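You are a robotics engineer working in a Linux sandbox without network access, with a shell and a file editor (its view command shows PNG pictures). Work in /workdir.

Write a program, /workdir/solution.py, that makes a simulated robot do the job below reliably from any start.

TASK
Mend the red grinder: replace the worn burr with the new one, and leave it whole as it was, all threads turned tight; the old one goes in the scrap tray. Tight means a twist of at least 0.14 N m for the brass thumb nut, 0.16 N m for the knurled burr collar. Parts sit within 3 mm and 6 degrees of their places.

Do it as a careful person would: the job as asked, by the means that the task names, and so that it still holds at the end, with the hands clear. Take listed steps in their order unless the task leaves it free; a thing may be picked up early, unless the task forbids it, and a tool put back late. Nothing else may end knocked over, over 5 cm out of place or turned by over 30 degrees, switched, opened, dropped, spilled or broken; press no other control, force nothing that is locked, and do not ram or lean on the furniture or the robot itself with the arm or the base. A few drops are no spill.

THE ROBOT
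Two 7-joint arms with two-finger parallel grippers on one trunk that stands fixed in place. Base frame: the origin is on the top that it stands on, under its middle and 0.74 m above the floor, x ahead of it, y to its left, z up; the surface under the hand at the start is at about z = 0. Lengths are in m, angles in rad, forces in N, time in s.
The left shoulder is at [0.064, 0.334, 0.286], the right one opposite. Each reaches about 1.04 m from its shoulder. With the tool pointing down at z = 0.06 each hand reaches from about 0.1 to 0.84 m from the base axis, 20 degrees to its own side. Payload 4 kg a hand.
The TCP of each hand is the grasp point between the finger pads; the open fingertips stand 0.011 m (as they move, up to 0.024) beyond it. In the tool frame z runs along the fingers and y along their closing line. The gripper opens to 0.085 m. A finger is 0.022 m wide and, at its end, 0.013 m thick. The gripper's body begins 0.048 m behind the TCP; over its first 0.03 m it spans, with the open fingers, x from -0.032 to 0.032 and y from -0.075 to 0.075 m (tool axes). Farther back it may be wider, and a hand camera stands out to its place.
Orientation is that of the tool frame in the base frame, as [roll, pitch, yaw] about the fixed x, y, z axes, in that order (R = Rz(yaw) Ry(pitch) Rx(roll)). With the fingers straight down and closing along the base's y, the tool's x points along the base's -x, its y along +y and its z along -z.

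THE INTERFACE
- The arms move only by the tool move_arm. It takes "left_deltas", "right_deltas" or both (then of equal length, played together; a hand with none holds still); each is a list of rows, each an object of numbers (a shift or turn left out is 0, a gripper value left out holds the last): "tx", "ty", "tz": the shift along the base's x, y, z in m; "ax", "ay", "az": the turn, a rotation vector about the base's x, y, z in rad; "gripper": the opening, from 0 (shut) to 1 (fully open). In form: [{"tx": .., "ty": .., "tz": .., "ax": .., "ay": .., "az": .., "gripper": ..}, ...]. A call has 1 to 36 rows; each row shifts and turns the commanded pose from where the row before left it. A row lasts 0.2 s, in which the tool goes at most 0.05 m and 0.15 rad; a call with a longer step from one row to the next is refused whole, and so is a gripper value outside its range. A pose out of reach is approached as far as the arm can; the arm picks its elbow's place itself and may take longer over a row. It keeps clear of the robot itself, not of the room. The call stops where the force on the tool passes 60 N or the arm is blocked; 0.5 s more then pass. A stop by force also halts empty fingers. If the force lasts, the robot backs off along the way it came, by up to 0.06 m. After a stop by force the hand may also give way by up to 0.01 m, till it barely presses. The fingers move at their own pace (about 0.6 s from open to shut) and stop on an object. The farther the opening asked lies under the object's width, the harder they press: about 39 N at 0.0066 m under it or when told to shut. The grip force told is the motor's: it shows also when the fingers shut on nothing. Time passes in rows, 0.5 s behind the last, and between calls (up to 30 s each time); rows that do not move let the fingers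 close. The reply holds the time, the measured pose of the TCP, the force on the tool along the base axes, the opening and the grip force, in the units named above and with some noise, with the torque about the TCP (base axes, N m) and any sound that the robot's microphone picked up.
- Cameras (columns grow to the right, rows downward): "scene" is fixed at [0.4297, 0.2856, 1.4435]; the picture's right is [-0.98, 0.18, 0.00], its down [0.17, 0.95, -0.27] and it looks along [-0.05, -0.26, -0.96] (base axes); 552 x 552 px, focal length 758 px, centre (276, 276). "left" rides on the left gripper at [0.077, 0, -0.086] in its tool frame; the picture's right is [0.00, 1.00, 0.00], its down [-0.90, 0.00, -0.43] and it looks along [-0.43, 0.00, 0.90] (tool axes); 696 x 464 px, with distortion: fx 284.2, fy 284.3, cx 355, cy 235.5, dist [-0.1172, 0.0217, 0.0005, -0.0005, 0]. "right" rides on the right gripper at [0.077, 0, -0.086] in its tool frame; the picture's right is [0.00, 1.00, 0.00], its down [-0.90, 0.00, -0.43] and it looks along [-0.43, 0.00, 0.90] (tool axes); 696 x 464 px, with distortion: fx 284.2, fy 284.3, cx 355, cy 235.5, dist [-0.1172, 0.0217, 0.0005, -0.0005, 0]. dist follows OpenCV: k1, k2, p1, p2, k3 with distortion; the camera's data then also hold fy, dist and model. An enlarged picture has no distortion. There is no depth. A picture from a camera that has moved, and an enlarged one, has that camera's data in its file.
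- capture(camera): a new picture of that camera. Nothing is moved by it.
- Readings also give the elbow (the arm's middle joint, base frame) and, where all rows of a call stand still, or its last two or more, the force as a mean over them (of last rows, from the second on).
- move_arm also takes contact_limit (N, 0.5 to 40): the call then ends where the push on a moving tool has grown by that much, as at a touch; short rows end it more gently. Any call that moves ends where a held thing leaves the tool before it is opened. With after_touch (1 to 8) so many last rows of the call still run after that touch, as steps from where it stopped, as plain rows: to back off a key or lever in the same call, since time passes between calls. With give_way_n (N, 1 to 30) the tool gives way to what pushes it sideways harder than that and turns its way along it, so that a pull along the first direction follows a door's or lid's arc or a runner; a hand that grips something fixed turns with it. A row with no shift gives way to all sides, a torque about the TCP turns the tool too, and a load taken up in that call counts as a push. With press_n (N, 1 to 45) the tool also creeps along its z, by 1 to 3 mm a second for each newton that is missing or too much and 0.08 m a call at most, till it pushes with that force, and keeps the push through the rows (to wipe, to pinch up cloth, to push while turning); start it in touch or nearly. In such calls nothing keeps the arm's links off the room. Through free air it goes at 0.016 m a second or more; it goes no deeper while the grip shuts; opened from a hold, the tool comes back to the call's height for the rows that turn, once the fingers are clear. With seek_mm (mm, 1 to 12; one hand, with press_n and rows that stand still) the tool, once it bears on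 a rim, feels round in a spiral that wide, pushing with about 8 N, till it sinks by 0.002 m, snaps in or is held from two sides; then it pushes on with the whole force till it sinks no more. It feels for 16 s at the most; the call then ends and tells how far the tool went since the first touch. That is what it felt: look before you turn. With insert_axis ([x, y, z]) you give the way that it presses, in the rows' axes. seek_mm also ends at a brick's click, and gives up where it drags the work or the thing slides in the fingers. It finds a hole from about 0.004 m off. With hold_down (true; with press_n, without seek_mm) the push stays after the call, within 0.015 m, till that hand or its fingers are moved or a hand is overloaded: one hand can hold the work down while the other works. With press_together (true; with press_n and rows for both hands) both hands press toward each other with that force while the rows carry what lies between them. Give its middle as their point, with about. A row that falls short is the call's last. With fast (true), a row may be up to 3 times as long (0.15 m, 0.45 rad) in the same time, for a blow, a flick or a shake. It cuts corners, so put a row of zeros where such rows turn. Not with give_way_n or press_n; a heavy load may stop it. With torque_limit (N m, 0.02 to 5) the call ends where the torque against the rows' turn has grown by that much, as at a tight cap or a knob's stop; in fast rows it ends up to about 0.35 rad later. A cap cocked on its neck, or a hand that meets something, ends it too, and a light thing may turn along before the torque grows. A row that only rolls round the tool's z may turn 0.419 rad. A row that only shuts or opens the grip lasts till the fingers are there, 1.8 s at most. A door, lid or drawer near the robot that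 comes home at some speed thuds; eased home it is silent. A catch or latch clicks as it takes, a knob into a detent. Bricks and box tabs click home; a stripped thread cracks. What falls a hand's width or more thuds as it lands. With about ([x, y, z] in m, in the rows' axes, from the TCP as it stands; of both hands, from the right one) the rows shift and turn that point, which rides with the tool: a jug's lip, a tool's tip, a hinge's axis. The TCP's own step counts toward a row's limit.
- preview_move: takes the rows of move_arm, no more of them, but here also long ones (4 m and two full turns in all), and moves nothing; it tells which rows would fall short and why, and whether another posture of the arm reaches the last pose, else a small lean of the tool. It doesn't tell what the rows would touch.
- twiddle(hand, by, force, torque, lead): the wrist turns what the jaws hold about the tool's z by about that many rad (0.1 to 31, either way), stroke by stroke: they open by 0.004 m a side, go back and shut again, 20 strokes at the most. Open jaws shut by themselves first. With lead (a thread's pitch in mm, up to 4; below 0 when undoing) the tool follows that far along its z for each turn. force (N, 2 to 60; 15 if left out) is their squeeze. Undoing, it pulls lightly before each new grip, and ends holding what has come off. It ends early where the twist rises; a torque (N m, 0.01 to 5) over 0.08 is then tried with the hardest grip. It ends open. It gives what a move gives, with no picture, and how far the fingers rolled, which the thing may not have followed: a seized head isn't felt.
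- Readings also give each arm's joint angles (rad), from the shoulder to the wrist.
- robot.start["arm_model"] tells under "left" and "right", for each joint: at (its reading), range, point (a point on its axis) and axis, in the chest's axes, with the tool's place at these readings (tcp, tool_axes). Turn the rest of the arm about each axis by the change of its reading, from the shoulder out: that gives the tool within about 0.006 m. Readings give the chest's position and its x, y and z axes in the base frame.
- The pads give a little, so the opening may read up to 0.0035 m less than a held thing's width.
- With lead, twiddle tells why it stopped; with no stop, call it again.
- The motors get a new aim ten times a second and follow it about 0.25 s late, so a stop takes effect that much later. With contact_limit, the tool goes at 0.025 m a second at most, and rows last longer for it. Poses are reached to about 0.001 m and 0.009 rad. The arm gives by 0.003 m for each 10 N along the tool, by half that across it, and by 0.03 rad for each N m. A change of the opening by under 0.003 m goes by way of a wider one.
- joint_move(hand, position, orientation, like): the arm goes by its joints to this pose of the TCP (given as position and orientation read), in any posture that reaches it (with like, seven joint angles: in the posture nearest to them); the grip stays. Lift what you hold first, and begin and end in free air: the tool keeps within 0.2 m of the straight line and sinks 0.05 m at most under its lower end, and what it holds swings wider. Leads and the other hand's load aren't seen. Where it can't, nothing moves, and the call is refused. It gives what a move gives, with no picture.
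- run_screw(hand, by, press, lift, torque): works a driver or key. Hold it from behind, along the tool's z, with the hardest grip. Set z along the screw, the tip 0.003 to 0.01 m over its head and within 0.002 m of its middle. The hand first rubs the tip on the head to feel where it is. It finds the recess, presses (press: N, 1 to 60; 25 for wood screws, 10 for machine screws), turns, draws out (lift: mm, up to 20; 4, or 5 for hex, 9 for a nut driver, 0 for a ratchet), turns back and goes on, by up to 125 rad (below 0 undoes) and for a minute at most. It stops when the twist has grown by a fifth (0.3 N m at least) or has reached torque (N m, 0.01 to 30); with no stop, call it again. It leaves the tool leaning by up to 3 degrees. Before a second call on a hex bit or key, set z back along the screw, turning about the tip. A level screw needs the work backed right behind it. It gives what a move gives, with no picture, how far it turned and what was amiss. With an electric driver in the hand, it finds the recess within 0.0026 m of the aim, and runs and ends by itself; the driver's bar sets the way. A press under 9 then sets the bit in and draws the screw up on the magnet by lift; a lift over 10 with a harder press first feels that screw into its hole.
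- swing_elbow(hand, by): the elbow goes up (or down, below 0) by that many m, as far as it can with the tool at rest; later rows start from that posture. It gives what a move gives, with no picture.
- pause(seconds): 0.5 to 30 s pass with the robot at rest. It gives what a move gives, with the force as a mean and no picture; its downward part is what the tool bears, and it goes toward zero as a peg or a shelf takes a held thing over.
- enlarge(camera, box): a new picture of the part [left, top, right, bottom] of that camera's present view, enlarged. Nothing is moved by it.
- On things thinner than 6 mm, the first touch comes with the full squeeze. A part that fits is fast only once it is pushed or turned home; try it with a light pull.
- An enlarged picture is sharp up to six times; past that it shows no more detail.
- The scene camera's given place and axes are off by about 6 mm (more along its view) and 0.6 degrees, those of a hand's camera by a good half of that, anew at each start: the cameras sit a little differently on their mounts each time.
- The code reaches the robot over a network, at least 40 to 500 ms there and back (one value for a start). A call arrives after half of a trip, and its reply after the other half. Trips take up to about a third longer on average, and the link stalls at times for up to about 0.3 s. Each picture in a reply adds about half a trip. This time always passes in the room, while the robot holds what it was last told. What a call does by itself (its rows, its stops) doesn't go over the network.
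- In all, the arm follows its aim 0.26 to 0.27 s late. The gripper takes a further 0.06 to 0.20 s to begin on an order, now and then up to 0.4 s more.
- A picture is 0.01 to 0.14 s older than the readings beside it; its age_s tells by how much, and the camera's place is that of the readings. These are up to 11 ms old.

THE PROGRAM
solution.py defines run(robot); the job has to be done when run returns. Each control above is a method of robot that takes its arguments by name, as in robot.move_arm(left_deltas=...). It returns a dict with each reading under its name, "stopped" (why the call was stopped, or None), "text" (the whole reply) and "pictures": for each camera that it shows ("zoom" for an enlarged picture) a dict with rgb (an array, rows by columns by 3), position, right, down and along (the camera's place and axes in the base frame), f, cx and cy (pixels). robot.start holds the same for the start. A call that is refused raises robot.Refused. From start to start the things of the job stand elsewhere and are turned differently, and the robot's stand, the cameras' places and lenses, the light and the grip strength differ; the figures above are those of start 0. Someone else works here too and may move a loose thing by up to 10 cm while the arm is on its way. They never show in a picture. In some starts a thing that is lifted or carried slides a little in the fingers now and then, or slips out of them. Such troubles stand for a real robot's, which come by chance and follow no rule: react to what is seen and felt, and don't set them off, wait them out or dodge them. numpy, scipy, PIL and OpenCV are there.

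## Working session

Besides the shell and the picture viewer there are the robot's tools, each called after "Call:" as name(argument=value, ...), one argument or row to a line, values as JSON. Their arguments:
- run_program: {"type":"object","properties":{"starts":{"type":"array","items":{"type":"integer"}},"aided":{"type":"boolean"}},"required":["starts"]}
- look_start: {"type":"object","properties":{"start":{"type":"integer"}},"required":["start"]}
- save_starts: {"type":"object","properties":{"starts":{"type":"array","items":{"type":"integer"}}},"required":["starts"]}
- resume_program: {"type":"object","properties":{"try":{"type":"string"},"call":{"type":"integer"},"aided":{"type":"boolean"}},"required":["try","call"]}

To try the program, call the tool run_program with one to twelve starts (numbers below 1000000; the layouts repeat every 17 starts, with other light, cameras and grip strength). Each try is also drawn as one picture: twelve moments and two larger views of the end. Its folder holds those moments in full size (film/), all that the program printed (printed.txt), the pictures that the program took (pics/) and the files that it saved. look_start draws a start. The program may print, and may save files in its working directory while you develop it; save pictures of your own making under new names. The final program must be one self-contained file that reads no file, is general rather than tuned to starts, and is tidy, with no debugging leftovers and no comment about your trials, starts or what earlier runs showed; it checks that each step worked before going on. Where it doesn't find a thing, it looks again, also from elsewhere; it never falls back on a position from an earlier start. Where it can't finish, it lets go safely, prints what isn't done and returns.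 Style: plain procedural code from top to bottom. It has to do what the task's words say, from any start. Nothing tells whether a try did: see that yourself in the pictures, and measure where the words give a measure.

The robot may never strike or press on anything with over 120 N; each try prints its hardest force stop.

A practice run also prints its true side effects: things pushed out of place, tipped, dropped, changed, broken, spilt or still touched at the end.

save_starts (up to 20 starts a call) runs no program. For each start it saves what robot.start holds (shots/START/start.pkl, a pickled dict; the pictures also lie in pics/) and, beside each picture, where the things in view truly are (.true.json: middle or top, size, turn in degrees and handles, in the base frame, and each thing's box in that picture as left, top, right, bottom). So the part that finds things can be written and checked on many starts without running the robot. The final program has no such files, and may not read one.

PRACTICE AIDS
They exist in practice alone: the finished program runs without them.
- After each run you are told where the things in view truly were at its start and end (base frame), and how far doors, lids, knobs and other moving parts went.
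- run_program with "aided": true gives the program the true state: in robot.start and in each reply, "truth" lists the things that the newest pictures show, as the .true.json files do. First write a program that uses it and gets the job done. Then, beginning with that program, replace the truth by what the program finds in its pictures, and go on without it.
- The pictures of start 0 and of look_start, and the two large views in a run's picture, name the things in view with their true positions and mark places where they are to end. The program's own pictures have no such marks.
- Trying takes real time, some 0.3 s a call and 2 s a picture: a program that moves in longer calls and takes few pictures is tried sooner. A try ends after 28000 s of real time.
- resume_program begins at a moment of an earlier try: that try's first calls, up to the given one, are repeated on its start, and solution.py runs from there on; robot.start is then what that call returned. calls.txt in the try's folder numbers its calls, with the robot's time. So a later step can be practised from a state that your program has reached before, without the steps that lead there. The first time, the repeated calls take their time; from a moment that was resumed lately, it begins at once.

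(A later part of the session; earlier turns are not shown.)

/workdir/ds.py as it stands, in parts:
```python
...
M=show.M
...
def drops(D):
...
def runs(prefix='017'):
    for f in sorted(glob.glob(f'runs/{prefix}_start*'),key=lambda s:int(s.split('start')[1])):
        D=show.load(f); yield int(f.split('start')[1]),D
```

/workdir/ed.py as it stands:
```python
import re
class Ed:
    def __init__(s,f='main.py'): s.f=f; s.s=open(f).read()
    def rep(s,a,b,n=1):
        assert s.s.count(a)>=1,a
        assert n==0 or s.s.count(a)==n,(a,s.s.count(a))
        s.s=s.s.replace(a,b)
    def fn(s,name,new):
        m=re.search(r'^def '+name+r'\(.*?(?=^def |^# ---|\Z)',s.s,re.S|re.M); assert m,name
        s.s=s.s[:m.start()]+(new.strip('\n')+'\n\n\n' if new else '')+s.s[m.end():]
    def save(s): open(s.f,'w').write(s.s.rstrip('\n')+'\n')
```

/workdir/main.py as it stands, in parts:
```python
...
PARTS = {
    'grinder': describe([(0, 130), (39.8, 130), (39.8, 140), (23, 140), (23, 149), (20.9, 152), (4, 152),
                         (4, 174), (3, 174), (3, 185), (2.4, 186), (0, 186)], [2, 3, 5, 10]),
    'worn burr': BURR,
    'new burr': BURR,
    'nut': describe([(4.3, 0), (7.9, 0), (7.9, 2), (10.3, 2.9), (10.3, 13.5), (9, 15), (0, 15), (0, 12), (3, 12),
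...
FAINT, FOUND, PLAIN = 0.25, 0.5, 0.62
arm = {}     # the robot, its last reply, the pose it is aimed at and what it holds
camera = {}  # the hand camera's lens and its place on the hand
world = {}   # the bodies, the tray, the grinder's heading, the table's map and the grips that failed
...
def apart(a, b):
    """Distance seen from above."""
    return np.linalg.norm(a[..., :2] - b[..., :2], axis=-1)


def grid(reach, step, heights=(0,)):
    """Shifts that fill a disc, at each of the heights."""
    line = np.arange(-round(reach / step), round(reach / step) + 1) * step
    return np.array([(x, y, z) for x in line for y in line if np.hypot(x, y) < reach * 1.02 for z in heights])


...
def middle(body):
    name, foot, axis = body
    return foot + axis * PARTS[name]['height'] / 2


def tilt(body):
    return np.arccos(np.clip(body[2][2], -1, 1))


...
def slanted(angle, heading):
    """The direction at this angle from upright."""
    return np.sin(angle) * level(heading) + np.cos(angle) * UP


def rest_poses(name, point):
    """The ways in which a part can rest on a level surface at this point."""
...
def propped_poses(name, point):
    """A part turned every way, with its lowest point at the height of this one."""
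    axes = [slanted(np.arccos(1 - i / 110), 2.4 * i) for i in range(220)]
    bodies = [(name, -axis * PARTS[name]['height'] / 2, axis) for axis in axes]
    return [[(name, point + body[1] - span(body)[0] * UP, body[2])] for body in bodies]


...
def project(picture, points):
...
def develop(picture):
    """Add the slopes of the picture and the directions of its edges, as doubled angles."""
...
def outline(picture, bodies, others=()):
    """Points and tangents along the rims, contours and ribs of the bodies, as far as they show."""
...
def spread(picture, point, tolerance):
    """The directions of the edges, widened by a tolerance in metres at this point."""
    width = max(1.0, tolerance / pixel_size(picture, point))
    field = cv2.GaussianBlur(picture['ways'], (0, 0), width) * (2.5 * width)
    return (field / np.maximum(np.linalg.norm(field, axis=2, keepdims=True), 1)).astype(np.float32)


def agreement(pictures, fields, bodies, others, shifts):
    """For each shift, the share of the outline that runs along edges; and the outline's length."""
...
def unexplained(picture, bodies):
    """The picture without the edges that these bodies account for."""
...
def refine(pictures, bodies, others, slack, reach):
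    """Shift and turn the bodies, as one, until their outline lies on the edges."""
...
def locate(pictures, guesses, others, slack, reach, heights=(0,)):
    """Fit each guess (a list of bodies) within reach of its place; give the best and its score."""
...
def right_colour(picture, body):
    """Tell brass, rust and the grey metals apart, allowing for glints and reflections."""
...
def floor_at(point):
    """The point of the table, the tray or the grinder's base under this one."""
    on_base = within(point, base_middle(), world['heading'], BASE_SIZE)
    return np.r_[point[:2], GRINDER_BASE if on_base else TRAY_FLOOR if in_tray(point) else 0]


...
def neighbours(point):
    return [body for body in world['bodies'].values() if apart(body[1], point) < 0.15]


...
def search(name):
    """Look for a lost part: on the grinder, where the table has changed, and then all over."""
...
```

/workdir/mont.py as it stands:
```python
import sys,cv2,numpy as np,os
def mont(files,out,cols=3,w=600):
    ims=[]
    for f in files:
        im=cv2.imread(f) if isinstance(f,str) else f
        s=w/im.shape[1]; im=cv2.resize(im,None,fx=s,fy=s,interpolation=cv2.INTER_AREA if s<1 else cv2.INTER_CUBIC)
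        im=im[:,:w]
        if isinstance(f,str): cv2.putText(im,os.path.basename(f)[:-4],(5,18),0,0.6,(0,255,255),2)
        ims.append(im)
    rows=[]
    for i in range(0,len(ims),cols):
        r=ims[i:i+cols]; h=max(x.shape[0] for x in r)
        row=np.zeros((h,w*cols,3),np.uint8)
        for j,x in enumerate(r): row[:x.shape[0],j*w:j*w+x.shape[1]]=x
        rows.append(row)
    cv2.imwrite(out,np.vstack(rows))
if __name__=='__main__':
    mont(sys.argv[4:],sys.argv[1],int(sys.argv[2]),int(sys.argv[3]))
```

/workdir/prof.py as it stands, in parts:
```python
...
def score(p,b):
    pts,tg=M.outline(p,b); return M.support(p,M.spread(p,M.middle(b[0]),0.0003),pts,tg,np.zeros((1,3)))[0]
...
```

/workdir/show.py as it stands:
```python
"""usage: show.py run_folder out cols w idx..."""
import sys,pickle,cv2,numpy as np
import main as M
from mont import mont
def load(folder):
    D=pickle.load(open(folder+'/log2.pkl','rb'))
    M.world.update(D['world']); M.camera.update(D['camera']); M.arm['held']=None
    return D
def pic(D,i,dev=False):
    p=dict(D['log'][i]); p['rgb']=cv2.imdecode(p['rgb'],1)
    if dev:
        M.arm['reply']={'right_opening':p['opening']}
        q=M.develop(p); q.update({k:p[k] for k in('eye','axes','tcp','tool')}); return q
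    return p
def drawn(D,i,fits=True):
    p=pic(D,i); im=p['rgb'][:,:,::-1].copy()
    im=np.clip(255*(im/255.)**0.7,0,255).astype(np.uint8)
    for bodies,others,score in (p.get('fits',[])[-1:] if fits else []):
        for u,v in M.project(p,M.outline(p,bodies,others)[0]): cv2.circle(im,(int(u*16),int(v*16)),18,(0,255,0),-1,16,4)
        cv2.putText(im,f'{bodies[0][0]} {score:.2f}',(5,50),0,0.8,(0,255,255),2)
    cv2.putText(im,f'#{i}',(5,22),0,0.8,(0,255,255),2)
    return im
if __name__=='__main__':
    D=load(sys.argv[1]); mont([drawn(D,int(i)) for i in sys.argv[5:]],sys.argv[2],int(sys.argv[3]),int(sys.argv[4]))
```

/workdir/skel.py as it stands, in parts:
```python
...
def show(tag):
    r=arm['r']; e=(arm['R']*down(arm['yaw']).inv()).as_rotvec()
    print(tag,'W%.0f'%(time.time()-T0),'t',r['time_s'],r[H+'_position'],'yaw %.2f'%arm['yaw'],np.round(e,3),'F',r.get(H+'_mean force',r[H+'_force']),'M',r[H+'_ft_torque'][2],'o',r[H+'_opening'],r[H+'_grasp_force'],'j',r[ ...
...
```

View /workdir/v/a.png

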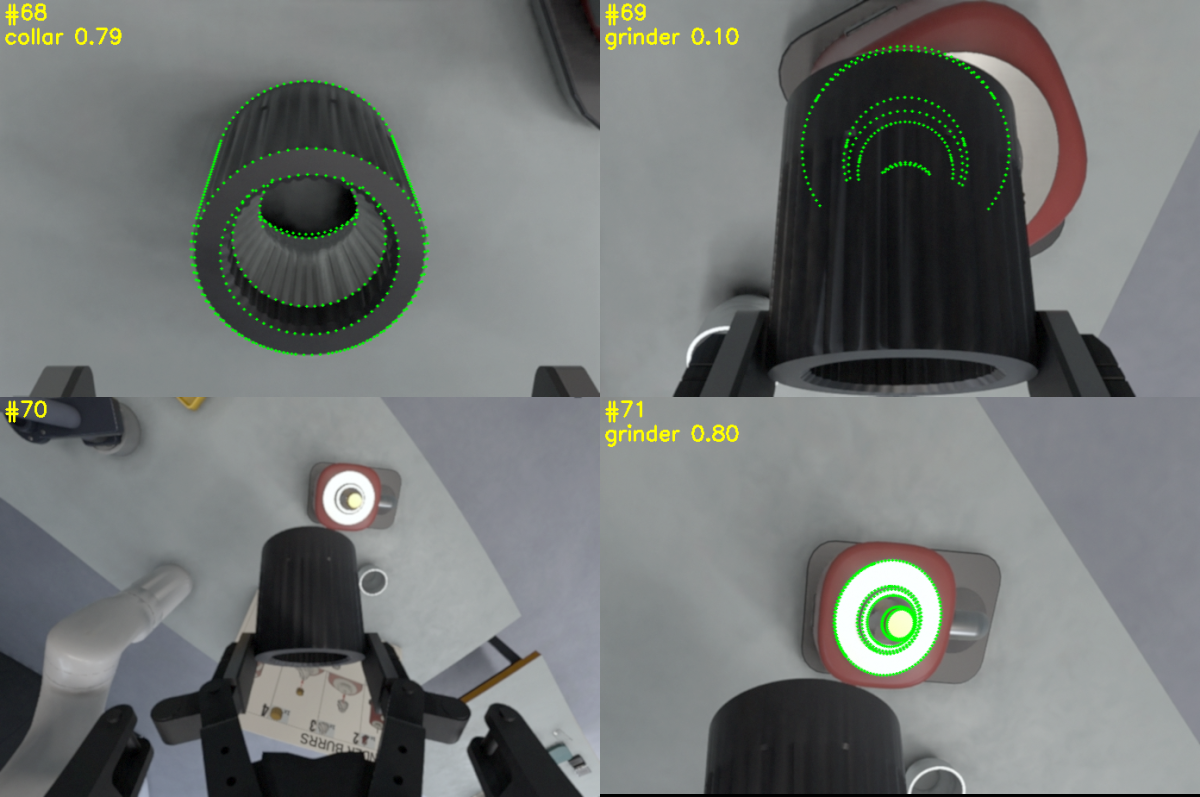

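```bash
cd /workdir && sed -n 50,156p runs/019_start19/out.txt | grep -v preview | cut -c1-150 | head -60; echo ------; sed -n 120,305p runs/019_start20/out.txt | grep -v preview | cut -c1-170 | head -90
```

```text
  93  176.8    > free_spot [-0.000]
  94  176.8    < free_spot [[0.45, -0.34, 0.0],-2.400]
DROP collar at [0.3426, -0.2106, 0.2605] call 96
The collar slipped out of the fingers.
  97  182.8   > find collar
 100  186.5      examine_axis #19 0.07 <collar [311.3, -175.2, 151.9] t1> err [-66.0, 61.2, 135.9] t178 0.2s
 100  186.5    > search collar
 100  186.5     > examine_top collar
 104  193.7        examine_top #21 0.17 <collar [274.1, -140.2, 196.3] t96> err [-70.5, 92.0, 143.7] t178 22.1s
 104  193.7     > changed_places collar
 113  237.2     < changed_places [[0.368, -0.003, 0.0], [0.383, -0.273, 0.0], [-0.115, -0.173, 0.0]]
 113  237.2     > examine collar [0.368, -0.003, 0.0] 0.045
 117  242.1        examine #26 0.16 <collar [406.6, -6.4, 66.0] t179> err [29.6, 231.2, -16.0] t178 2.8s
 117  242.1     > examine collar [0.383, -0.273, 0.0] 0.045
 120  248.7        examine #27 0.47 <collar [375.8, -242.4, 0.1] t3> err [-1.0, -3.5, -15.9] t178 3.6s
 123  256.6        examine #28 0.30 <collar [375.3, -236.1, 0.4] t2> err [-2.9, 0.5, -15.6] t178 6.2s
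 123  256.6        examine #28 0.52 <collar [377.5, -237.4, 81.6] t179> err [-0.2, -0.1, -0.3] t178 19.5s
 123  256.6     > examine collar [-0.115, -0.173, 0.0] 0.045
 125  256.6        travel [-0.1149, -0.1737, 0.1487] F [0.1, -0.4, 1.1] M 0.01 o 0.0852 j7 -0.026 e 0.4176
 126  288.6        examine #29 0.11 <collar [-171.8, -152.3, 30.0] t90> err [-534.5, 55.0, -19.0] t178 2.6s
 126  288.6     > examine collar [0.122, 0.136, 0.004] 0.055
 142  288.6        swing e [-0.182, -0.4394, 0.6143] [-0.1154, -0.1739, 0.1486] None
 144  302.0        examine #30 0.29 <collar [140.1, 92.5, 33.7] t89> err [-258.4, 354.5, -15.0] t178 2.8s
 148  312.8        examine #31 0.19 <collar [140.0, 92.2, 34.0] t90> err [-258.3, 354.4, -14.9] t178 5.4s
 148  312.8        examine #31 0.30 <collar [74.7, 169.4, 45.5] t109> err [-281.3, 383.3, -14.3] t178 19.4s
 148  312.8     > examine collar [0.398, -0.185, 0.014] 0.050
 151  342.7        examine #32 0.25 <collar [352.8, -202.6, 44.7] t91> err [-3.5, 8.7, -5.0] t178 3.3s
 154  351.0        examine #33 0.26 <collar [383.8, -122.5, 43.9] t90> err [2.7, 81.8, -4.9] t178 7.1s
 154  351.0        examine #33 0.35 <collar [375.5, -239.1, 84.5] t170> err [2.3, 2.1, 3.0] t178 21.0s
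 157  384.7       glimpses #35 0.21 <collar [409.6, -46.2, 0.0] t2> err [32.0, 191.5, -16.0] t178 2.9s
 158  384.7       glimpses #36 0.37 <collar [176.0, -357.8, 31.5] t93> err [-177.9, -144.3, -19.0] t178 2.1s
 159  384.7       glimpses #37 0.17 <collar [88.0, -362.4, 31.1] t92> err [-302.1, -95.1, -19.0] t178 2.1s
 160  384.7       glimpses #38 0.19 <collar [31.0, -79.1, 30.2] t90> err [-331.8, 187.7, -19.0] t178 2.3s
 163  402.3       glimpses #40 0.25 <collar [396.5, -36.3, 66.0] t180> err [19.2, 200.8, -16.0] t178 2.1s
 164  402.3       glimpses #41 0.20 <collar [190.3, -357.3, 28.5] t88> err [-160.7, -140.6, -19.0] t178 1.8s
 165  402.3       glimpses #42 0.39 <collar [383.6, -244.0, 66.0] t175> err [5.8, -4.4, -15.9] t178 2.5s
 166  402.3       glimpses #43 0.25 <collar [91.6, -336.8, 30.6] t91> err [-300.1, -70.3, -19.0] t178 1.8s
 169  418.6       glimpses #45 0.16 <collar [359.4, -24.8, 29.9] t90> err [15.3, 209.5, -19.0] t178 1.9s
 170  418.6       glimpses #46 0.18 <collar [190.0, -409.8, 29.5] t89> err [-164.7, -148.5, -19.0] t178 1.8s
 171  418.6       glimpses #47 0.18 <collar [77.8, -338.9, 66.1] t179> err [-299.6, -101.9, -15.9] t178 1.8s
 172  418.6       glimpses #48 0.52 <collar [241.5, -422.0, 30.0] t90> err [-160.4, -163.3, -19.0] t178 1.8s
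 172  418.6     > examine collar [0.217, -0.4, 0.0] 0.020
 176  431.9        examine #49 0.20 <collar [230.4, -377.2, 30.2] t90> err [-150.8, -172.9, -19.0] t178 1.3s
 179  439.4       glimpses #51 0.19 <collar [410.1, -38.7, 0.0] t1> err [32.7, 197.8, -16.0] t178 2.0s
 180  439.4       glimpses #52 0.35 <collar [147.7, -313.7, 30.5] t91> err [-204.9, -98.9, -19.1] t178 2.3s
 181  439.4       glimpses #53 0.30 <collar [69.8, -277.1, 29.3] t89> err [-295.6, -71.0, -19.0] t178 1.9s
 182  439.4       glimpses #54 0.45 <collar [376.4, -238.1, 0.0] t1> err [-0.7, -1.7, -16.0] t178 2.6s
 185  456.1       glimpses #56 0.37 <collar [421.2, -574.6, 30.9] t91> err [69.6, -358.7, -18.9] t178 1.9s
 186  456.1       glimpses #57 0.21 <collar [231.6, -430.8, 0.0] t1> err [-145.4, -193.3, -16.0] t178 1.8s
 187  456.1       glimpses #58 0.19 <collar [429.4, -565.5, 30.2] t90> err [26.4, -308.1, -19.0] t178 1.9s
 188  456.1       glimpses #59 0.23 <collar [400.4, -230.6, 31.2] t92> err [0.1, -16.9, -19.0] t178 3.0s
 191  472.7       glimpses #61 0.12 <collar [257.9, 156.0, 30.9] t92> err [-150.8, 383.8, -19.0] t178 2.9s
 192  472.7       glimpses #62 0.21 <collar [412.6, 17.1, 31.6] t93> err [13.3, 229.9, -19.0] t178 3.0s
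 193  472.7       glimpses #63 0.24 <collar [388.0, -14.5, 65.9] t176> err [12.5, 224.5, -16.0] t178 2.5s
 194  472.7       glimpses #64 0.32 <collar [111.1, -313.8, 29.6] t89> err [-298.0, -69.4, -19.0] t178 1.9s
 197  491.3       glimpses #66 0.07 <collar [262.8, 179.8, 29.7] t89> err [-136.6, 392.6, -19.0] t178 2.1s
 198  491.3       glimpses #67 0.21 <collar [443.2, 1.7, 29.0] t88> err [40.4, 218.1, -19.1] t178 3.2s
 199  491.3       glimpses #68 0.16 <collar [415.3, -59.6, 29.5] t89> err [31.0, 209.6, -19.0] t178 2.7s
 200  491.3       glimpses #69 0.41 <collar [374.5, -242.1, 0.0] t2> err [-2.2, -6.1, -16.0] t178 3.4s
 203  510.9       glimpses #71 0.32 <collar [227.5, -397.8, 27.1] t85> err [-170.3, -135.3, -18.9] t178 2.5s
------
 219  448.7    > free_spot [-0.002]
 220  448.7    < free_spot [[0.63, -0.32, 0.0],-2.400]
DROP nut at [0.6294, -0.3183, 0.1011] call 222
The nut slipped out of the fingers.
 223  456.9   > find nut
 224  458.8    > search nut
 224  458.8     > changed_places nut
 235  480.1     < changed_places [[0.5, -0.428, 0.0], [0.615, -0.313, 0.0], [0.44, -0.093, 0.0], [0.528, -0.395, 0.0], [0.495, -0.145, 0.0], [0.478, -0.05, 0.0]]
 235  480.1     > examine nut [0.5, -0.428, 0.0] 0.025
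 239  486.9        examine #33 0.13 <nut [506.6, -432.7, -0.0] t0> err [-112.4, -120.7, -0.5] t0 0.9s
 239  486.9     > examine nut [0.615, -0.313, 0.0] 0.025
 243  491.9        examine #34 0.79 <nut [619.2, -312.3, 0.0] t0> err [0.2, -0.3, -0.5] t0 1.4s
 243  491.9     < examine <nut [619.2, -312.3, 0.0] t0>
 243  491.9    < search <nut [619.2, -312.3, 0.0] t0>
 243  491.9   < find <nut [619.2, -312.3, 0.0] t0>
 243  491.9  > remove worn burr
 243  491.9   > find worn burr
 246  497.3      see_axis #35 0.74 <grinder [428.8, -256.0, 0.1] t0>  0.2s
 247  497.3      examine_axis #36 0.90 <worn burr [427.8, -256.2, 150.7] t1> err [-1.0, -1.1, -1.3] t0 0.1s
 247  497.3   < find <worn burr [427.8, -256.2, 150.7] t1>
 247  497.3   > take_off <worn burr [427.8, -256.2, 150.7] t1>
 251  502.6      close_on [0.4279, -0.2565, 0.1768] F [0.5, -0.3, -0.5] M 0.0 o 0.0498 j7 -0.175 e 0.6248
 256  513.5   > scrap
 260  519.6      set_down [0.1919, 0.0655, 0.0284] F [-0.4, 0.2, 0.5] M -0.02 o 0.0332 j7 -1.29 e 0.5631 stopped in row 12 (right hand): the force on the tool changed by 
 262  525.2   > find worn burr
 262  525.2    > examine worn burr [0.192, 0.066, 0.004] 0.020
 265  527.0       examine #38 0.80 <worn burr [191.7, 64.9, 4.1] t0> err [-0.2, -0.0, 0.1] t0 0.8s
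 265  527.0    < examine <worn burr [191.7, 64.9, 4.1] t0>
 265  527.0   < find <worn burr [191.7, 64.9, 4.1] t0>
 265  527.0  > fit new burr
 265  527.0   > find new burr
 265  527.0    > examine new burr [0.369, -0.053, 0.0] 0.020
 269  532.2       examine #39 0.85 <new burr [368.8, -53.0, 0.0] t0> err [-0.2, 0.0, 0.0] t0 0.8s
 269  532.2    < examine <new burr [368.8, -53.0, 0.0] t0>
 269  532.2   < find <new burr [368.8, -53.0, 0.0] t0>
 269  532.2   > pick <new burr [368.8, -53.0, 0.0] t0>
 269  532.2    > choose_grip <new burr [368.8, -53.0, 0.0] t0>
 270  532.2    < choose_grip [-2.4, 0.0, 0.0]
 274  537.8      pick #40 0.86 <new burr [369.0, -52.8, 0.0] t0> err [-0.0, 0.2, 0.0] t0 0.1s
 276  539.3      close_on [0.3682, -0.0522, 0.0254] F [0.5, -0.2, 0.2] M -0.02 o 0.0495 j7 -0.834 e 0.559
 280  547.7   > seat new burr
 282  550.9      see_axis #41 0.75 <grinder [429.0, -256.1, 0.1] t0>  0.2s
 283  550.9      see_held #42 0.74 <new burr [428.5, -254.2, 204.9] t1> err [0.4, -0.1, -0.1] t0 0.1s
 284  550.9      seat [0.4293, -0.2539, 0.2114] F [0.4, 0.6, -1.8] M -0.02 o 0.034 j7 -0.075 e 0.6399
 289  558.2      seat [0.4287, -0.2562, 0.1889] F [-1.2, 2.8, -2.4] M 0.04 o 0.034 j7 -0.093 e 0.6363 stopped in row 20 (right hand): the force on the tool changed by as 
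 290  562.8      see_held #43 0.74 <new burr [429.3, -256.0, 166.3] t0> err [0.2, 0.1, 1.3] t0 0.1s
 291  562.8      seat [0.4284, -0.2557, 0.1755] F [-1.12, 1.65, 3.27] M -0.03 o 0.034 j7 -0.129 e 0.6352 the right tool went since the first touch: [-0.0004, 0.0004, 0.00
 292  570.4      see_held #44 0.67 <new burr [428.2, -256.6, 151.6] t1> err [0.1, -0.4, -0.4] t0 0.1s
 292  570.4   < seat True
 294  573.7   > find new burr
 296  575.0      see_axis #45 0.64 <grinder [428.7, -256.3, 0.1] t0>  0.1s
 297  575.0      examine_axis #46 0.80 <new burr [428.2, -256.2, 151.6] t0> err [0.2, -0.2, -0.4] t0 0.1s
 297  575.0   < find <new burr [428.2, -256.2, 151.6] t0>
 297  575.0  > fit nut
 297  575.0   > find nut
 297  575.0    > examine nut [0.619, -0.312, 0.0] 0.020
 300  579.0       examine #47 0.80 <nut [619.4, -312.0, 0.1] t1> err [0.3, -0.0, -0.4] t0 1.3s
 300  579.0    < examine <nut [619.4, -312.0, 0.1] t1>
 300  579.0   < find <nut [619.4, -312.0, 0.1] t1>
 300  579.0   > pick <nut [619.4, -312.0, 0.1] t1>
 300  579.0    > choose_grip <nut [619.4, -312.0, 0.1] t1>
 301  579.0    < choose_grip [-2.7, 0.0, 0.0]
 304  584.6      pick #48 0.76 <nut [619.3, -311.9, 0.1] t1> err [0.3, -0.0, -0.4] t0 0.1s
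 306  586.0      close_on [0.6196, -0.3119, 0.0261] F [-0.6, 0.1, 0.9] M 0.03 o 0.0371 j7 -0.18 e 0.4876
 308  591.5   > seat nut
 309  591.5      travel [0.5718, -0.2977, 0.1046] F [0.1, -0.2, 1.8] M -0.02 o 0.0001 j7 0.255 e 0.5359 stopped in row 8 (right hand): the held thing left the tool; the c
The nut slipped out of the fingers.
 309  593.7   > find nut
 310  595.5    > search nut
 310  595.5     > changed_places nut
 320  615.8     < changed_places [[0.628, -0.475, 0.0], [0.5, -0.43, 0.0], [0.44, -0.093, 0.0], [0.493, -0.145, 0.0]]
 320  615.8     > examine nut [0.628, -0.475, 0.0] 0.025
 324  623.1        examine #53 0.55 <nut [629.6, -483.7, 5.5] t52> err [1.8, -0.7, 0.0] t90 1.0s
 328  629.5        examine #54 0.43 <nut [639.0, -484.1, 10.6] t91> err [1.5, -2.4, 0.4] t90 1.9s
 328  629.5        examine #54 0.53 <nut [633.0, -478.0, 0.9] t9> err [1.0, -0.6, -1.7] t90 6.3s
 328  629.5     > examine nut [0.5, -0.43, 0.0] 0.025
 332  643.0        examine #55 0.18 <nut [500.8, -436.8, 10.4] t90> err [-122.7, 41.6, 0.4] t90 0.9s
 332  643.0     > examine nut [0.44, -0.093, 0.0] 0.025
 335  648.7        examine #56 0.00 <nut [468.1, -105.4, 10.4] t90> err [-168.2, 377.9, 0.4] t90 0.8s
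 335  648.7     > examine nut [0.493, -0.145, 0.0] 0.025
 339  653.1        examine #57 0.00 <nut [473.4, -125.9, 10.4] t90> err [-155.7, 344.8, 0.4] t90 0.8s
 339  653.1     > examine nut [0.191, 0.066, 0.004] 0.055
 343  659.1        examine #58 0.32 <nut [188.8, 65.8, 9.4] t52> err [-442.5, 549.7, 4.0] t90 1.3s
 346  664.6        examine #59 0.18 <nut [177.5, 123.3, 9.5] t53> err [-449.7, 596.7, 4.0] t90 2.5s
 346  664.6        examine #59 0.23 <nut [187.0, 125.9, 13.7] t99> err [-449.3, 598.7, 2.5] t90 11.1s
 346  664.6     > examine nut [0.514, -0.256, 0.014] 0.050
 350  684.3        examine #60 0.39 <nut [476.6, -270.8, 24.2] t89> err [-153.1, 199.8, 14.4] t90 1.4s
 353  690.2        examine #61 0.25 <nut [536.8, -229.6, 24.2] t88> err [-99.3, 242.9, 14.4] t90 2.8s
 353  690.2        examine #61 0.22 <nut [540.9, -233.3, 24.5] t81> err [-96.3, 240.7, 15.7] t90 14.8s
 356  713.1       glimpses #63 0.59 <nut [625.6, -474.3, 10.4] t90> err [0.8, -0.4, 0.4] t90 1.4s
```

```bash
cd /workdir && sed -n 120,305p runs/019_start20/out.txt | tail -n +91 | awk '/preview/{n++; if(n%15!=1) next} {print}' | cut -c1-190 | head -70; python3 -c "
from show import *
D=load('runs/019_start20')
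for i in list(range(49,55))+list(range(62,len(D['log']))):
    p=D['log'][i]; t=p['truth']['brass thumb nut']
    print(i,p['call'],t['centre'],t.get('tilt'),t['yaw'])
mont([drawn(D,i) for i in (53,54,64,65)],'v/a.png',2,500)
"
```

```text
 356  713.1     > examine nut [0.632, -0.478, 0.0] 0.020
 359  719.6        examine #64 0.64 <nut [628.6, -483.5, 5.4] t52> err [1.5, -1.0, -0.0] t90 1.2s
 362  725.0        examine #65 0.49 <nut [638.6, -484.4, 10.7] t92> err [1.3, -2.5, 0.5] t90 2.9s
 362  725.0        examine #65 0.59 <nut [633.7, -478.9, 0.8] t15> err [0.7, -0.5, -2.0] t90 8.0s
 362  725.0     < examine <nut [633.7, -478.9, 0.8] t15>
 362  725.0    < search <nut [633.7, -478.9, 0.8] t15>
 362  725.0   < find <nut [633.7, -478.9, 0.8] t15>
 362  725.0   > pick <nut [633.7, -478.9, 0.8] t15>
 362  725.0    > choose_grip <nut [633.7, -478.9, 0.8] t15>
 363  725.0    < choose_grip [-3.354, -0.349, 0.0]
 365  738.2      travel [0.636, -0.4788, 0.0978] F [0.0, -0.7, 0.3] M -0.01 o 0.0367 j7 -0.297 e 0.4455
 366  740.0      swing e [0.4204, -0.4611, 0.4671] [0.6364, -0.4787, 0.0977] None
 367  741.9      travel [0.6379, -0.4779, 0.0653] F [-0.5, -0.2, -0.5] M 0.01 o 0.0367 j7 -0.035 e 0.4191
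 368  743.2      pick #66 0.38 <nut [633.7, -477.6, 0.7] t15> err [0.7, 0.6, -2.1] t90 0.1s
 369  743.2      pick [0.638, -0.4765, 0.0651] F [0.3, -0.3, 0.0] M -0.01 o 0.0367 j7 -0.037 e 0.42
 370  744.8      close_on [0.6377, -0.477, 0.0253] F [0.2, -0.2, 1.1] M 0.05 o 0.0367 j7 -0.038 e 0.4051
 371  747.1      settle [0.6371, -0.4784, 0.0274] F [0.4, 0.3, 0.1] M -0.02 o 0.0367 j7 -0.037 e 0.4042
 372  748.3      settle [0.6371, -0.4784, 0.0273] F [-0.4, -1.0, 0.6] M 0.02 o 0.0367 j7 -0.037 e 0.4045
 373  749.5      settle [0.6378, -0.4792, 0.0272] F [0.2, -0.3, 0.4] M -0.01 o 0.0367 j7 -0.035 e 0.4008
 374  750.7      set_opening [0.6377, -0.4792, 0.027] F [-0.03, 0.09, 0.08] M 0.02 o 0.022 j7 -0.035 e 0.4008
 375  752.2      pick [0.6381, -0.4799, 0.047] F [-1.1, 0.3, -0.1] M 0.0 o 0.022 j7 -0.031 e 0.4118
 375  753.8   > park
 375  753.8    > free_spot [-0.628]
 376  753.8       preview  row 1, 2, 3, 4 (row 1: joint 6 at its end (1 is at the shoulder); short by 0.009 
 391  753.8       preview  row 1, 2, 3, 4 (row 1: joint 6 at its end (1 is at the shoulder); short by 0.009 
 406  753.8       preview  row 1 (row 1: joint 6 at its end (1 is at the shoulder); short by 0.009 m and 0.0
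 421  753.8       preview  row 1, 2 (row 1: joint 6 at its end (1 is at the shoulder); short by 0.009 m and 
 436  753.8       preview  row 1 (row 1: joint 6 at its end (1 is at the shoulder); short by 0.009 m and 0.0
Stopped: there is no room to set the nut down. Not done: fit the nut, fit the collar, fit the funnel, check the worn burr
 445  753.8  > withdraw
 445  753.8   > park
49 313 [0.631, -0.478, 0.01] 90 -124.0
50 315 [0.631, -0.478, 0.01] 90 -124.0
51 317 [0.631, -0.478, 0.01] 90 -124.0
52 320 [0.631, -0.478, 0.01] 90 -124.0
53 324 [0.631, -0.478, 0.01] 90 -124.0
54 328 [0.631, -0.478, 0.01] 90 -124.0
62 355 [0.631, -0.478, 0.01] 90 -124.0
63 356 [0.631, -0.478, 0.01] 90 -124.0
64 359 [0.631, -0.478, 0.01] 90 -124.0
65 362 [0.631, -0.478, 0.01] 90 -124.0
66 368 [0.631, -0.478, 0.01] 90 -124.0
```

View /workdir/v/a.png

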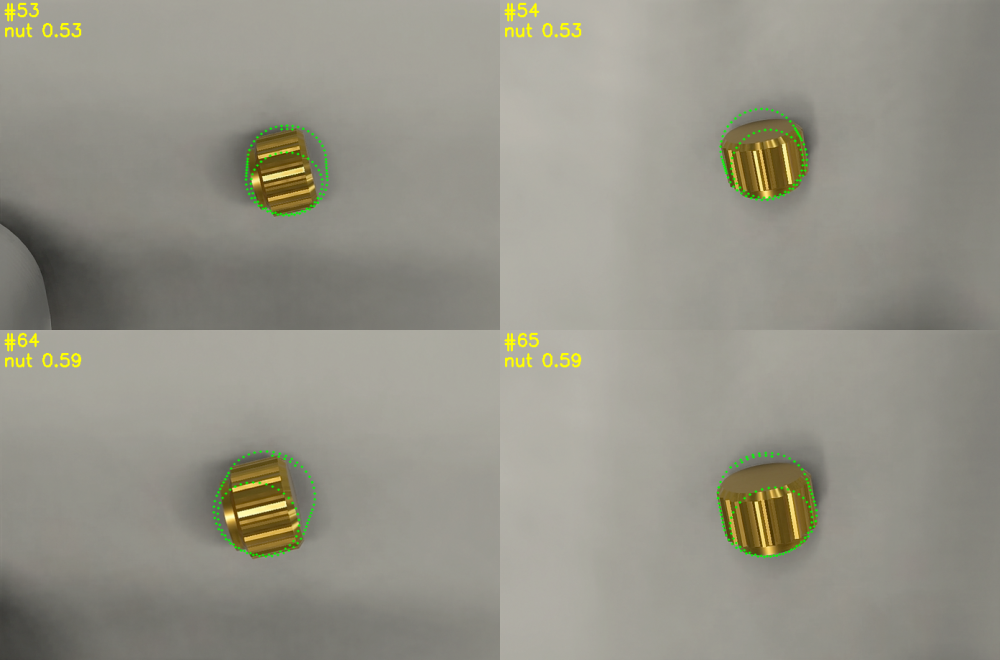

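```bash
cd /workdir && cat > t15.py <<'E'
from show import *
D=load('runs/019_start20')
ims=[]
for pair in ((53,54),(64,65)):
  P=[pic(D,i,True) for i in pair]
  c=np.array([0.631,-0.478,0.0])
  for p in [[P[0]],[P[1]],P]:
    out=[]
    for h in np.arange(0,360,15):
        ax=M.slanted(np.pi/2,np.radians(h))
        (b,),s=M.locate(p,[[('nut',c+[0,0,0.0104]-ax*0.0075,ax)]],[],M.RESTING,0.004)
        out.append((s,h,b))
    out.sort(key=lambda e:-e[0])
    print(pair,len(p),[(round(s,2),int(np.degrees(np.arctan2(b[2][1],b[2][0]))),np.round(1000*(M.middle(b)-c),1).tolist()) for s,h,b in out[:4]])
    if len(p)==1:
        im=p[0]['rgb'][:,:,::-1].copy(); im=cv2.resize(im,None,fx=2,fy=2)
        for u,v in M.project(p[0],M.outline(p[0],[out[0][2]])[0]): cv2.circle(im,(int(2*u),int(2*v)),2,(0,255,0),-1)
        ims.append(im[200:-200,400:-400])
mont(ims,'v/a.png',2,550)
E
python3 t15.py; cat t14.py; cat ds.py
```

```text
(53, 54) 1 [(np.float64(0.71), -33, [-0.0, 0.2, 10.4]), (np.float64(0.52), 146, [2.5, 0.0, 10.4]), (np.float64(0.44), 159, [3.2, -2.2, 10.4]), (np.float64(0.43), -46, [0.1, 1.9, 10.4])]
(53, 54) 1 [(np.float64(0.45), -31, [-2.0, -0.1, 10.4]), (np.float64(0.44), -43, [-1.0, -1.0, 10.4]), (np.float64(0.43), 152, [0.2, -1.1, 10.4]), (np.float64(0.39), 136, [1.1, -1.1, 10.4])]
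(53, 54) 2 [(np.float64(0.63), -33, [-0.2, -0.2, 9.8]), (np.float64(0.42), 152, [1.8, -2.2, 10.5]), (np.float64(0.42), 137, [1.0, -0.8, 10.4]), (np.float64(0.41), -44, [-0.3, 1.3, 10.5])]
(64, 65) 1 [(np.float64(0.77), -33, [-0.1, -0.1, 10.4]), (np.float64(0.72), -36, [0.8, 0.9, 10.4]), (np.float64(0.53), 151, [1.7, -2.1, 10.4]), (np.float64(0.52), 134, [1.0, -0.8, 10.4])]
(64, 65) 1 [(np.float64(0.62), -33, [0.2, -0.5, 10.4]), (np.float64(0.5), -39, [0.2, -0.2, 10.3]), (np.float64(0.44), 138, [1.0, -0.8, 10.4]), (np.float64(0.43), -15, [-1.5, -0.9, 10.4])]
(64, 65) 2 [(np.float64(0.67), -33, [-0.0, -0.3, 10.0]), (np.float64(0.48), 151, [1.7, -2.0, 10.4]), (np.float64(0.47), 136, [1.0, -0.9, 10.4]), (np.float64(0.45), -43, [-0.1, 1.1, 10.6])]
import ds,show,cv2,numpy as np,pickle,time,sys,prof
from main import *
import main as M
from mont import mont
def draw(p,b,others,txt):
    im=np.clip(255*(p['rgb'][:,:,::-1]/255.)**0.7,0,255).astype(np.uint8).copy()
    for u,v in project(p,outline(p,[b],others)[0]): cv2.circle(im,(int(u*16),int(v*16)),18,(0,255,0),-1,16,4)
    cv2.putText(im,txt,(5,24),0,0.8,(0,255,255),2); return im
ims=[]; mode=sys.argv[1]
for s,D in ds.runs('017'):
    for d in ds.drops(D):
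        name=d['name']; c=d['centre']
        if not d['near']: continue
        if mode=='nut':
            if name!='nut' or d['tilt']<10: continue
            P=[show.pic(D,i,True) for i in d['near']]
            (b,),sc=locate(P,rest_poses(name,floor_at(c)),[],RESTING,0.012)
            print(s,d['tilt'],sc,np.degrees(tilt(b)),middle(b)-c)
            for p in P:
                u,v=project(p,c).astype(int); im=draw(p,b,[],''); im=im[max(v-100,0):v+100,max(u-100,0):u+100]; im=cv2.resize(im,(400,400),interpolation=cv2.INTER_CUBIC); cv2.putText(im,f"{s} t{d['tilt']} {sc:.2f} t{np.degrees(tilt(b)):.0f}",(5,24),0,0.8,(0,255,255),2); ims.append(im)
            continue
        if c[2]<0.12 or name in('funnel',) and s!=2: continue
        P=[show.pic(D,i,True) for i in d['near']]
        world['bodies']=dict(P[0]['bodies']); world['bodies'][name]=prof.true_body(P[0],name)[0][0] if 0 else (name,c-UP*PARTS[name]['height']/2,UP)
        if d['tilt']>5: continue
        others=[b for b in world['bodies'].values() if apart(b[1],c)<0.15]
        point=grinder_axis()+max(GRINDER_TOP-0.003,stack_top()-0.05)*UP
        P=[unexplained(p,others) for p in P]
        for other in ('new burr','nut','collar')[:2+(name!='collar')]:
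            (b,),sc=locate(P,propped_poses(other,point),others,PROPPED,0.042,np.arange(0,0.052,0.006))
            print(s,name,other,round(sc,2),np.round(1000*(middle(b)-grinder_axis())),np.degrees(tilt(b)).round(),flush=True)
            if sc>0.35: ims+=[draw(p,b,others,f'{s} {other} {sc:.2f}') for p in P]
mont(ims[:20],f'v/{mode}.png',4,400)
import show,glob,cv2,numpy as np,pickle
M=show.M
FULL={'funnel':'bean funnel','collar':'knurled burr collar','nut':'brass thumb nut','new burr':'new burr','worn burr':'worn burr'}
def drops(D):
    out=[]
    for i,p in enumerate(D['log']):
        t=p.get('tag')
        if not t: continue
        if t[0]=='wide' and t[2]==0 and p['rgb'] is not None and p['f']<300: out.append(dict(name=t[1],wide=[],far=[],near=[]))
        if out and t[1]==out[-1]['name'] and (t[0]=='wide')==(p['f']<300 and 'dist' in p): out[-1][t[0]].append(i)
    for d in out:
        last=D['log'][(d['near'] or d['far'] or d['wide'])[-1]]; t=last['truth'][FULL[d['name']]]
        d.update(centre=np.array(t['centre']),tilt=t['tilt'])
    return out
def runs(prefix='017'):
    for f in sorted(glob.glob(f'runs/{prefix}_start*'),key=lambda s:int(s.split('start')[1])):
        D=show.load(f); yield int(f.split('start')[1]),D
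```

View /workdir/v/a.png

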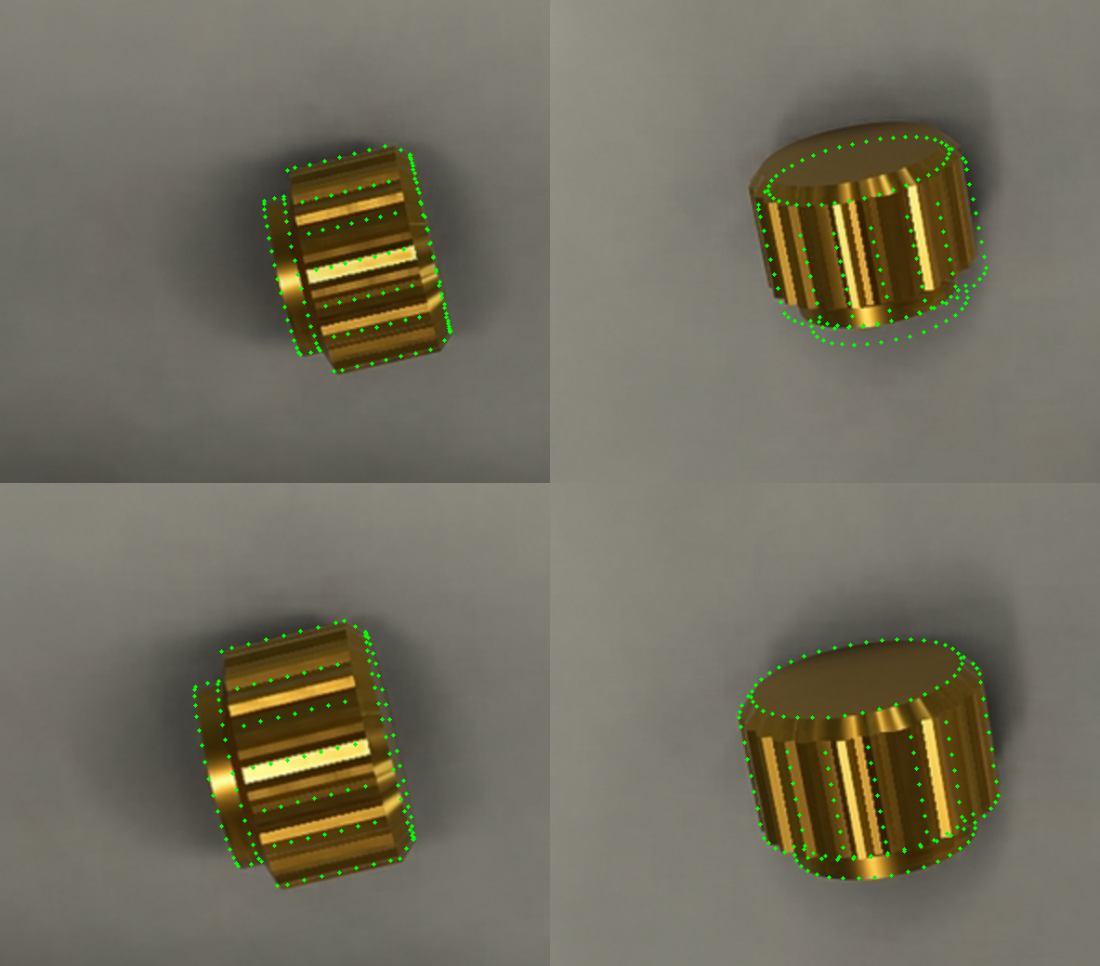

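```bash
cd /workdir && cat > mkbench.py <<'E'
import glob,pickle,re,numpy as np,show,ds
M=show.M
cases=[]
for f in sorted(glob.glob('runs/019_start*')+glob.glob('runs/02*_start*')):
    try: D=show.load(f)
    except Exception: continue
    L=open(f+'/out.txt').read().split('\n'); cur=None; found=[]
    for l in L:
        m=re.search(r'> examine (new burr|worn burr|nut|collar|funnel) (\[.*\]) ([0-9.]+)',l)
        if m: cur=dict(name=m[1],point=np.array(eval(m[2])),reach=float(m[3]),idx=[]); found.append(cur)
        m=re.search(r' examine #(\d+)',l)
        if m and int(m[1]) not in cur['idx']: cur['idx'].append(int(m[1]))
    for c in found:
        if not c['idx']: continue
        t=D['log'][c['idx'][-1]]['truth'].get(ds.FULL[c['name']])
        c['centre']=np.array(t['centre']); c['tilt']=t['tilt']; c['there']=M.apart(c['centre'],c['point'])<c['reach']+0.003 and c['centre'][2]>0
        if c['there'] and c['tilt']<3 and c['centre'][2]<M.PARTS[c['name']]['height']/2+0.006 and np.random.rand()<0.8: continue
        c.update(run=f,log=[D['log'][i] for i in c['idx']],world={k:v for k,v in D['world'].items() if k in('tint','heading','tray')},camera=D['camera']); cases.append(c)
rng=np.random.default_rng(0)
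for s,D in ds.runs('017'):
    for d in ds.drops(D):
        if not d['near'] or d['centre'][2]>0.1 or d['centre'][2]<0: continue
        c=dict(name=d['name'],centre=d['centre'],tilt=d['tilt'],there=True,point=np.r_[d['centre'][:2]+rng.uniform(-.01,.01,2),0],reach=0.015+M.PARTS[d['name']]['radius'],idx=d['near'],run=f'017_{s}',log=[D['log'][i] for i in d['near']],world={k:v for k,v in D['world'].items() if k in('tint','heading','tray')},camera=D['camera'])
        c['log']=[dict(p,bodies={k:v for k,v in p['bodies'].items() if k!=d['name']}) for p in c['log']]
        cases.append(c)
pickle.dump(cases,open('bench.pkl','wb')); print(len(cases),sum(c['there'] for c in cases))
E
python3 mkbench.py; ls -la bench.pkl
```

```text
114 83
-rw-r--r-- 1 agent agent 84629377 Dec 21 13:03 bench.pkl
```

```bash
cd /workdir && cp main.py main_v3.py && cat > e1.py <<'E'
from ed import Ed
e=Ed()
e.fn('locate','''
def best_fit(pictures, guesses, others, slack, reach, heights):
    """Shift each guess about, refine the likeliest; give the merit, bodies and score of the best."""
    step = np.clip(reach / 10, 0.0008, 0.003)
    shifts, point = grid(reach, step, heights), middle(guesses[0][0])
    fields, rough = [spread(picture, point, 0.55 * step) for picture in pictures], []
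    for bodies in guesses:
        scores, length = agreement(pictures, fields, bodies, others if reach < 0.015 else (), shifts)
        shifted = [(name, foot + shifts[scores.argmax()], axis) for name, foot, axis in bodies]
        rough.append(((scores.max() - 0.2) * np.sqrt(length), shifted))
    fields, fine = [spread(picture, point, 0.0004) for picture in pictures], []
    for _, bodies in sorted(rough, key=lambda entry: -entry[0])[:8]:
        bodies = refine(pictures, bodies, others, slack, max(step, 0.0012))
        (score,), length = agreement(pictures, fields, bodies, others, np.zeros((1, 3)))
        fine.append(((score - 0.2) * np.sqrt(length), bodies, score))
    return max(fine, key=lambda entry: entry[0])


def locate(pictures, guesses, others, slack, reach, heights=(0,)):
    """Fit the guesses (lists of bodies) within reach of their place; give the best and its score.

    Where a wide search leaves doubt, every guess is tried again, more finely, where the best one lay.
    """
    fits = [best_fit(pictures, guesses, others, slack, reach, heights)]
    _, (first, *_), score = fits[0]
    if reach > 0.01 and FAINT < score < 0.75:
        shift = (middle(first) - middle(guesses[0][0])) * [1, 1, 0]
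        guesses = [[(name, foot + shift, axis) for name, foot, axis in bodies] for bodies in guesses]
        fits.append(best_fit(pictures, guesses, others, slack, 0.005, heights))
    return max(fits, key=lambda entry: entry[0])[1:]
''')
e.save()
E
python3 e1.py; cat > bench.py <<'E'
import sys,pickle,time,importlib,cv2,numpy as np
from multiprocessing import Pool
M=importlib.import_module(sys.argv[1])
cases=pickle.load(open('bench.pkl','rb'))
def pic(p):
    p=dict(p); p['rgb']=cv2.imdecode(p['rgb'],1); M.arm['reply']={'right_opening':p['opening']}
    q=M.develop(p); q.update({k:p[k] for k in('eye','axes','tcp','tool')}); return q
def one(i):
    c=cases[i]; M.world.clear(); M.world.update(c['world'],bodies=dict(c['log'][0]['bodies'])); M.camera.update(c['camera']); M.arm['held']=None
    name,point,reach=c['name'],c['point'],c['reach']
    if c['run'].startswith('017'): point=M.floor_at(point)
    others=M.neighbours(point); P=[M.unexplained(pic(p),others) for p in c['log']]; t=time.process_time(); out=[]
    def rep(b,s): out.append(f"{s:.2f} t{np.degrees(M.tilt(b)):3.0f} e{1000*np.linalg.norm(M.middle(b)-c['centre']):4.1f}"); return abs(np.degrees(M.tilt(b))-c['tilt'])<8 and np.linalg.norm(M.middle(b)-c['centre'])<0.003
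    H=M.floors_near(point,reach+M.PARTS[name]['radius']) if hasattr(M,'floors_near') else (0,)
    for n in range(1,len(P)+1):
        (b,),s=M.locate(P[:n],M.rest_poses(name,point),others,M.RESTING,reach,H); ok=rep(b,s)
        if s<M.FAINT or s>M.PLAIN and M.tilt(b)<0.07 and len(H)==1: break
    if n>1 and s<M.PLAIN:
        (b2,),s2=M.locate(P,M.propped_poses(name,point),others,M.PROPPED,reach,(0,0.006,0.012)); ok2=rep(b2,s2)
        if s2>max(s+0.1,M.FOUND+0.05): b,s,ok=b2,s2,ok2
    acc=s>M.FOUND and any(M.right_colour(p,b) for p in P[:n])
    return f"{i:3d} {c['run'][-14:]:14s} {name:9s} there={int(c['there'])} T{c['tilt']:3d} z{c['centre'][2]:.3f} {'OK ' if acc and ok else 'rej' if not acc and not c['there'] else 'MISS' if not acc else 'WRONG'} {len(P)} | "+' | '.join(out)+f' {time.process_time()-t:.0f}s'
if __name__=='__main__':
    cv2.setNumThreads(1)
    with Pool(2) as p:
        for l in p.imap(one,[int(a) for a in sys.argv[2:]] or range(len(cases))): print(l,flush=True)
E
export OMP_NUM_THREADS=1 OPENBLAS_NUM_THREADS=1; (time python3 bench.py main_v3 > b_old.txt) 2>&1 | grep real; grep -c " OK " b_old.txt; grep -E "MISS|WRONG" b_old.txt
```

```text
real	6m5.643s
79
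 18 ns/019_start20 nut       there=1 T 90 z0.010 MISS 2 | 0.55 t 52 e 1.9 | 0.43 t 91 e 2.9 | 0.53 t 14 e 3.0 13s
 31 ns/019_start22 nut       there=1 T 90 z0.010 WRONG 2 | 0.55 t 90 e 2.6 | 0.57 t 51 e 2.4 | 0.54 t 48 e 4.9 10s
 93 017_7          nut       there=1 T 90 z0.010 MISS 2 | 0.51 t 90 e 2.7 | 0.49 t  1 e 2.7 | 0.48 t  8 e 2.2 13s
 94 017_7          worn burr there=1 T107 z0.049 MISS 2 | 0.21 t115 e36.9 1s
```

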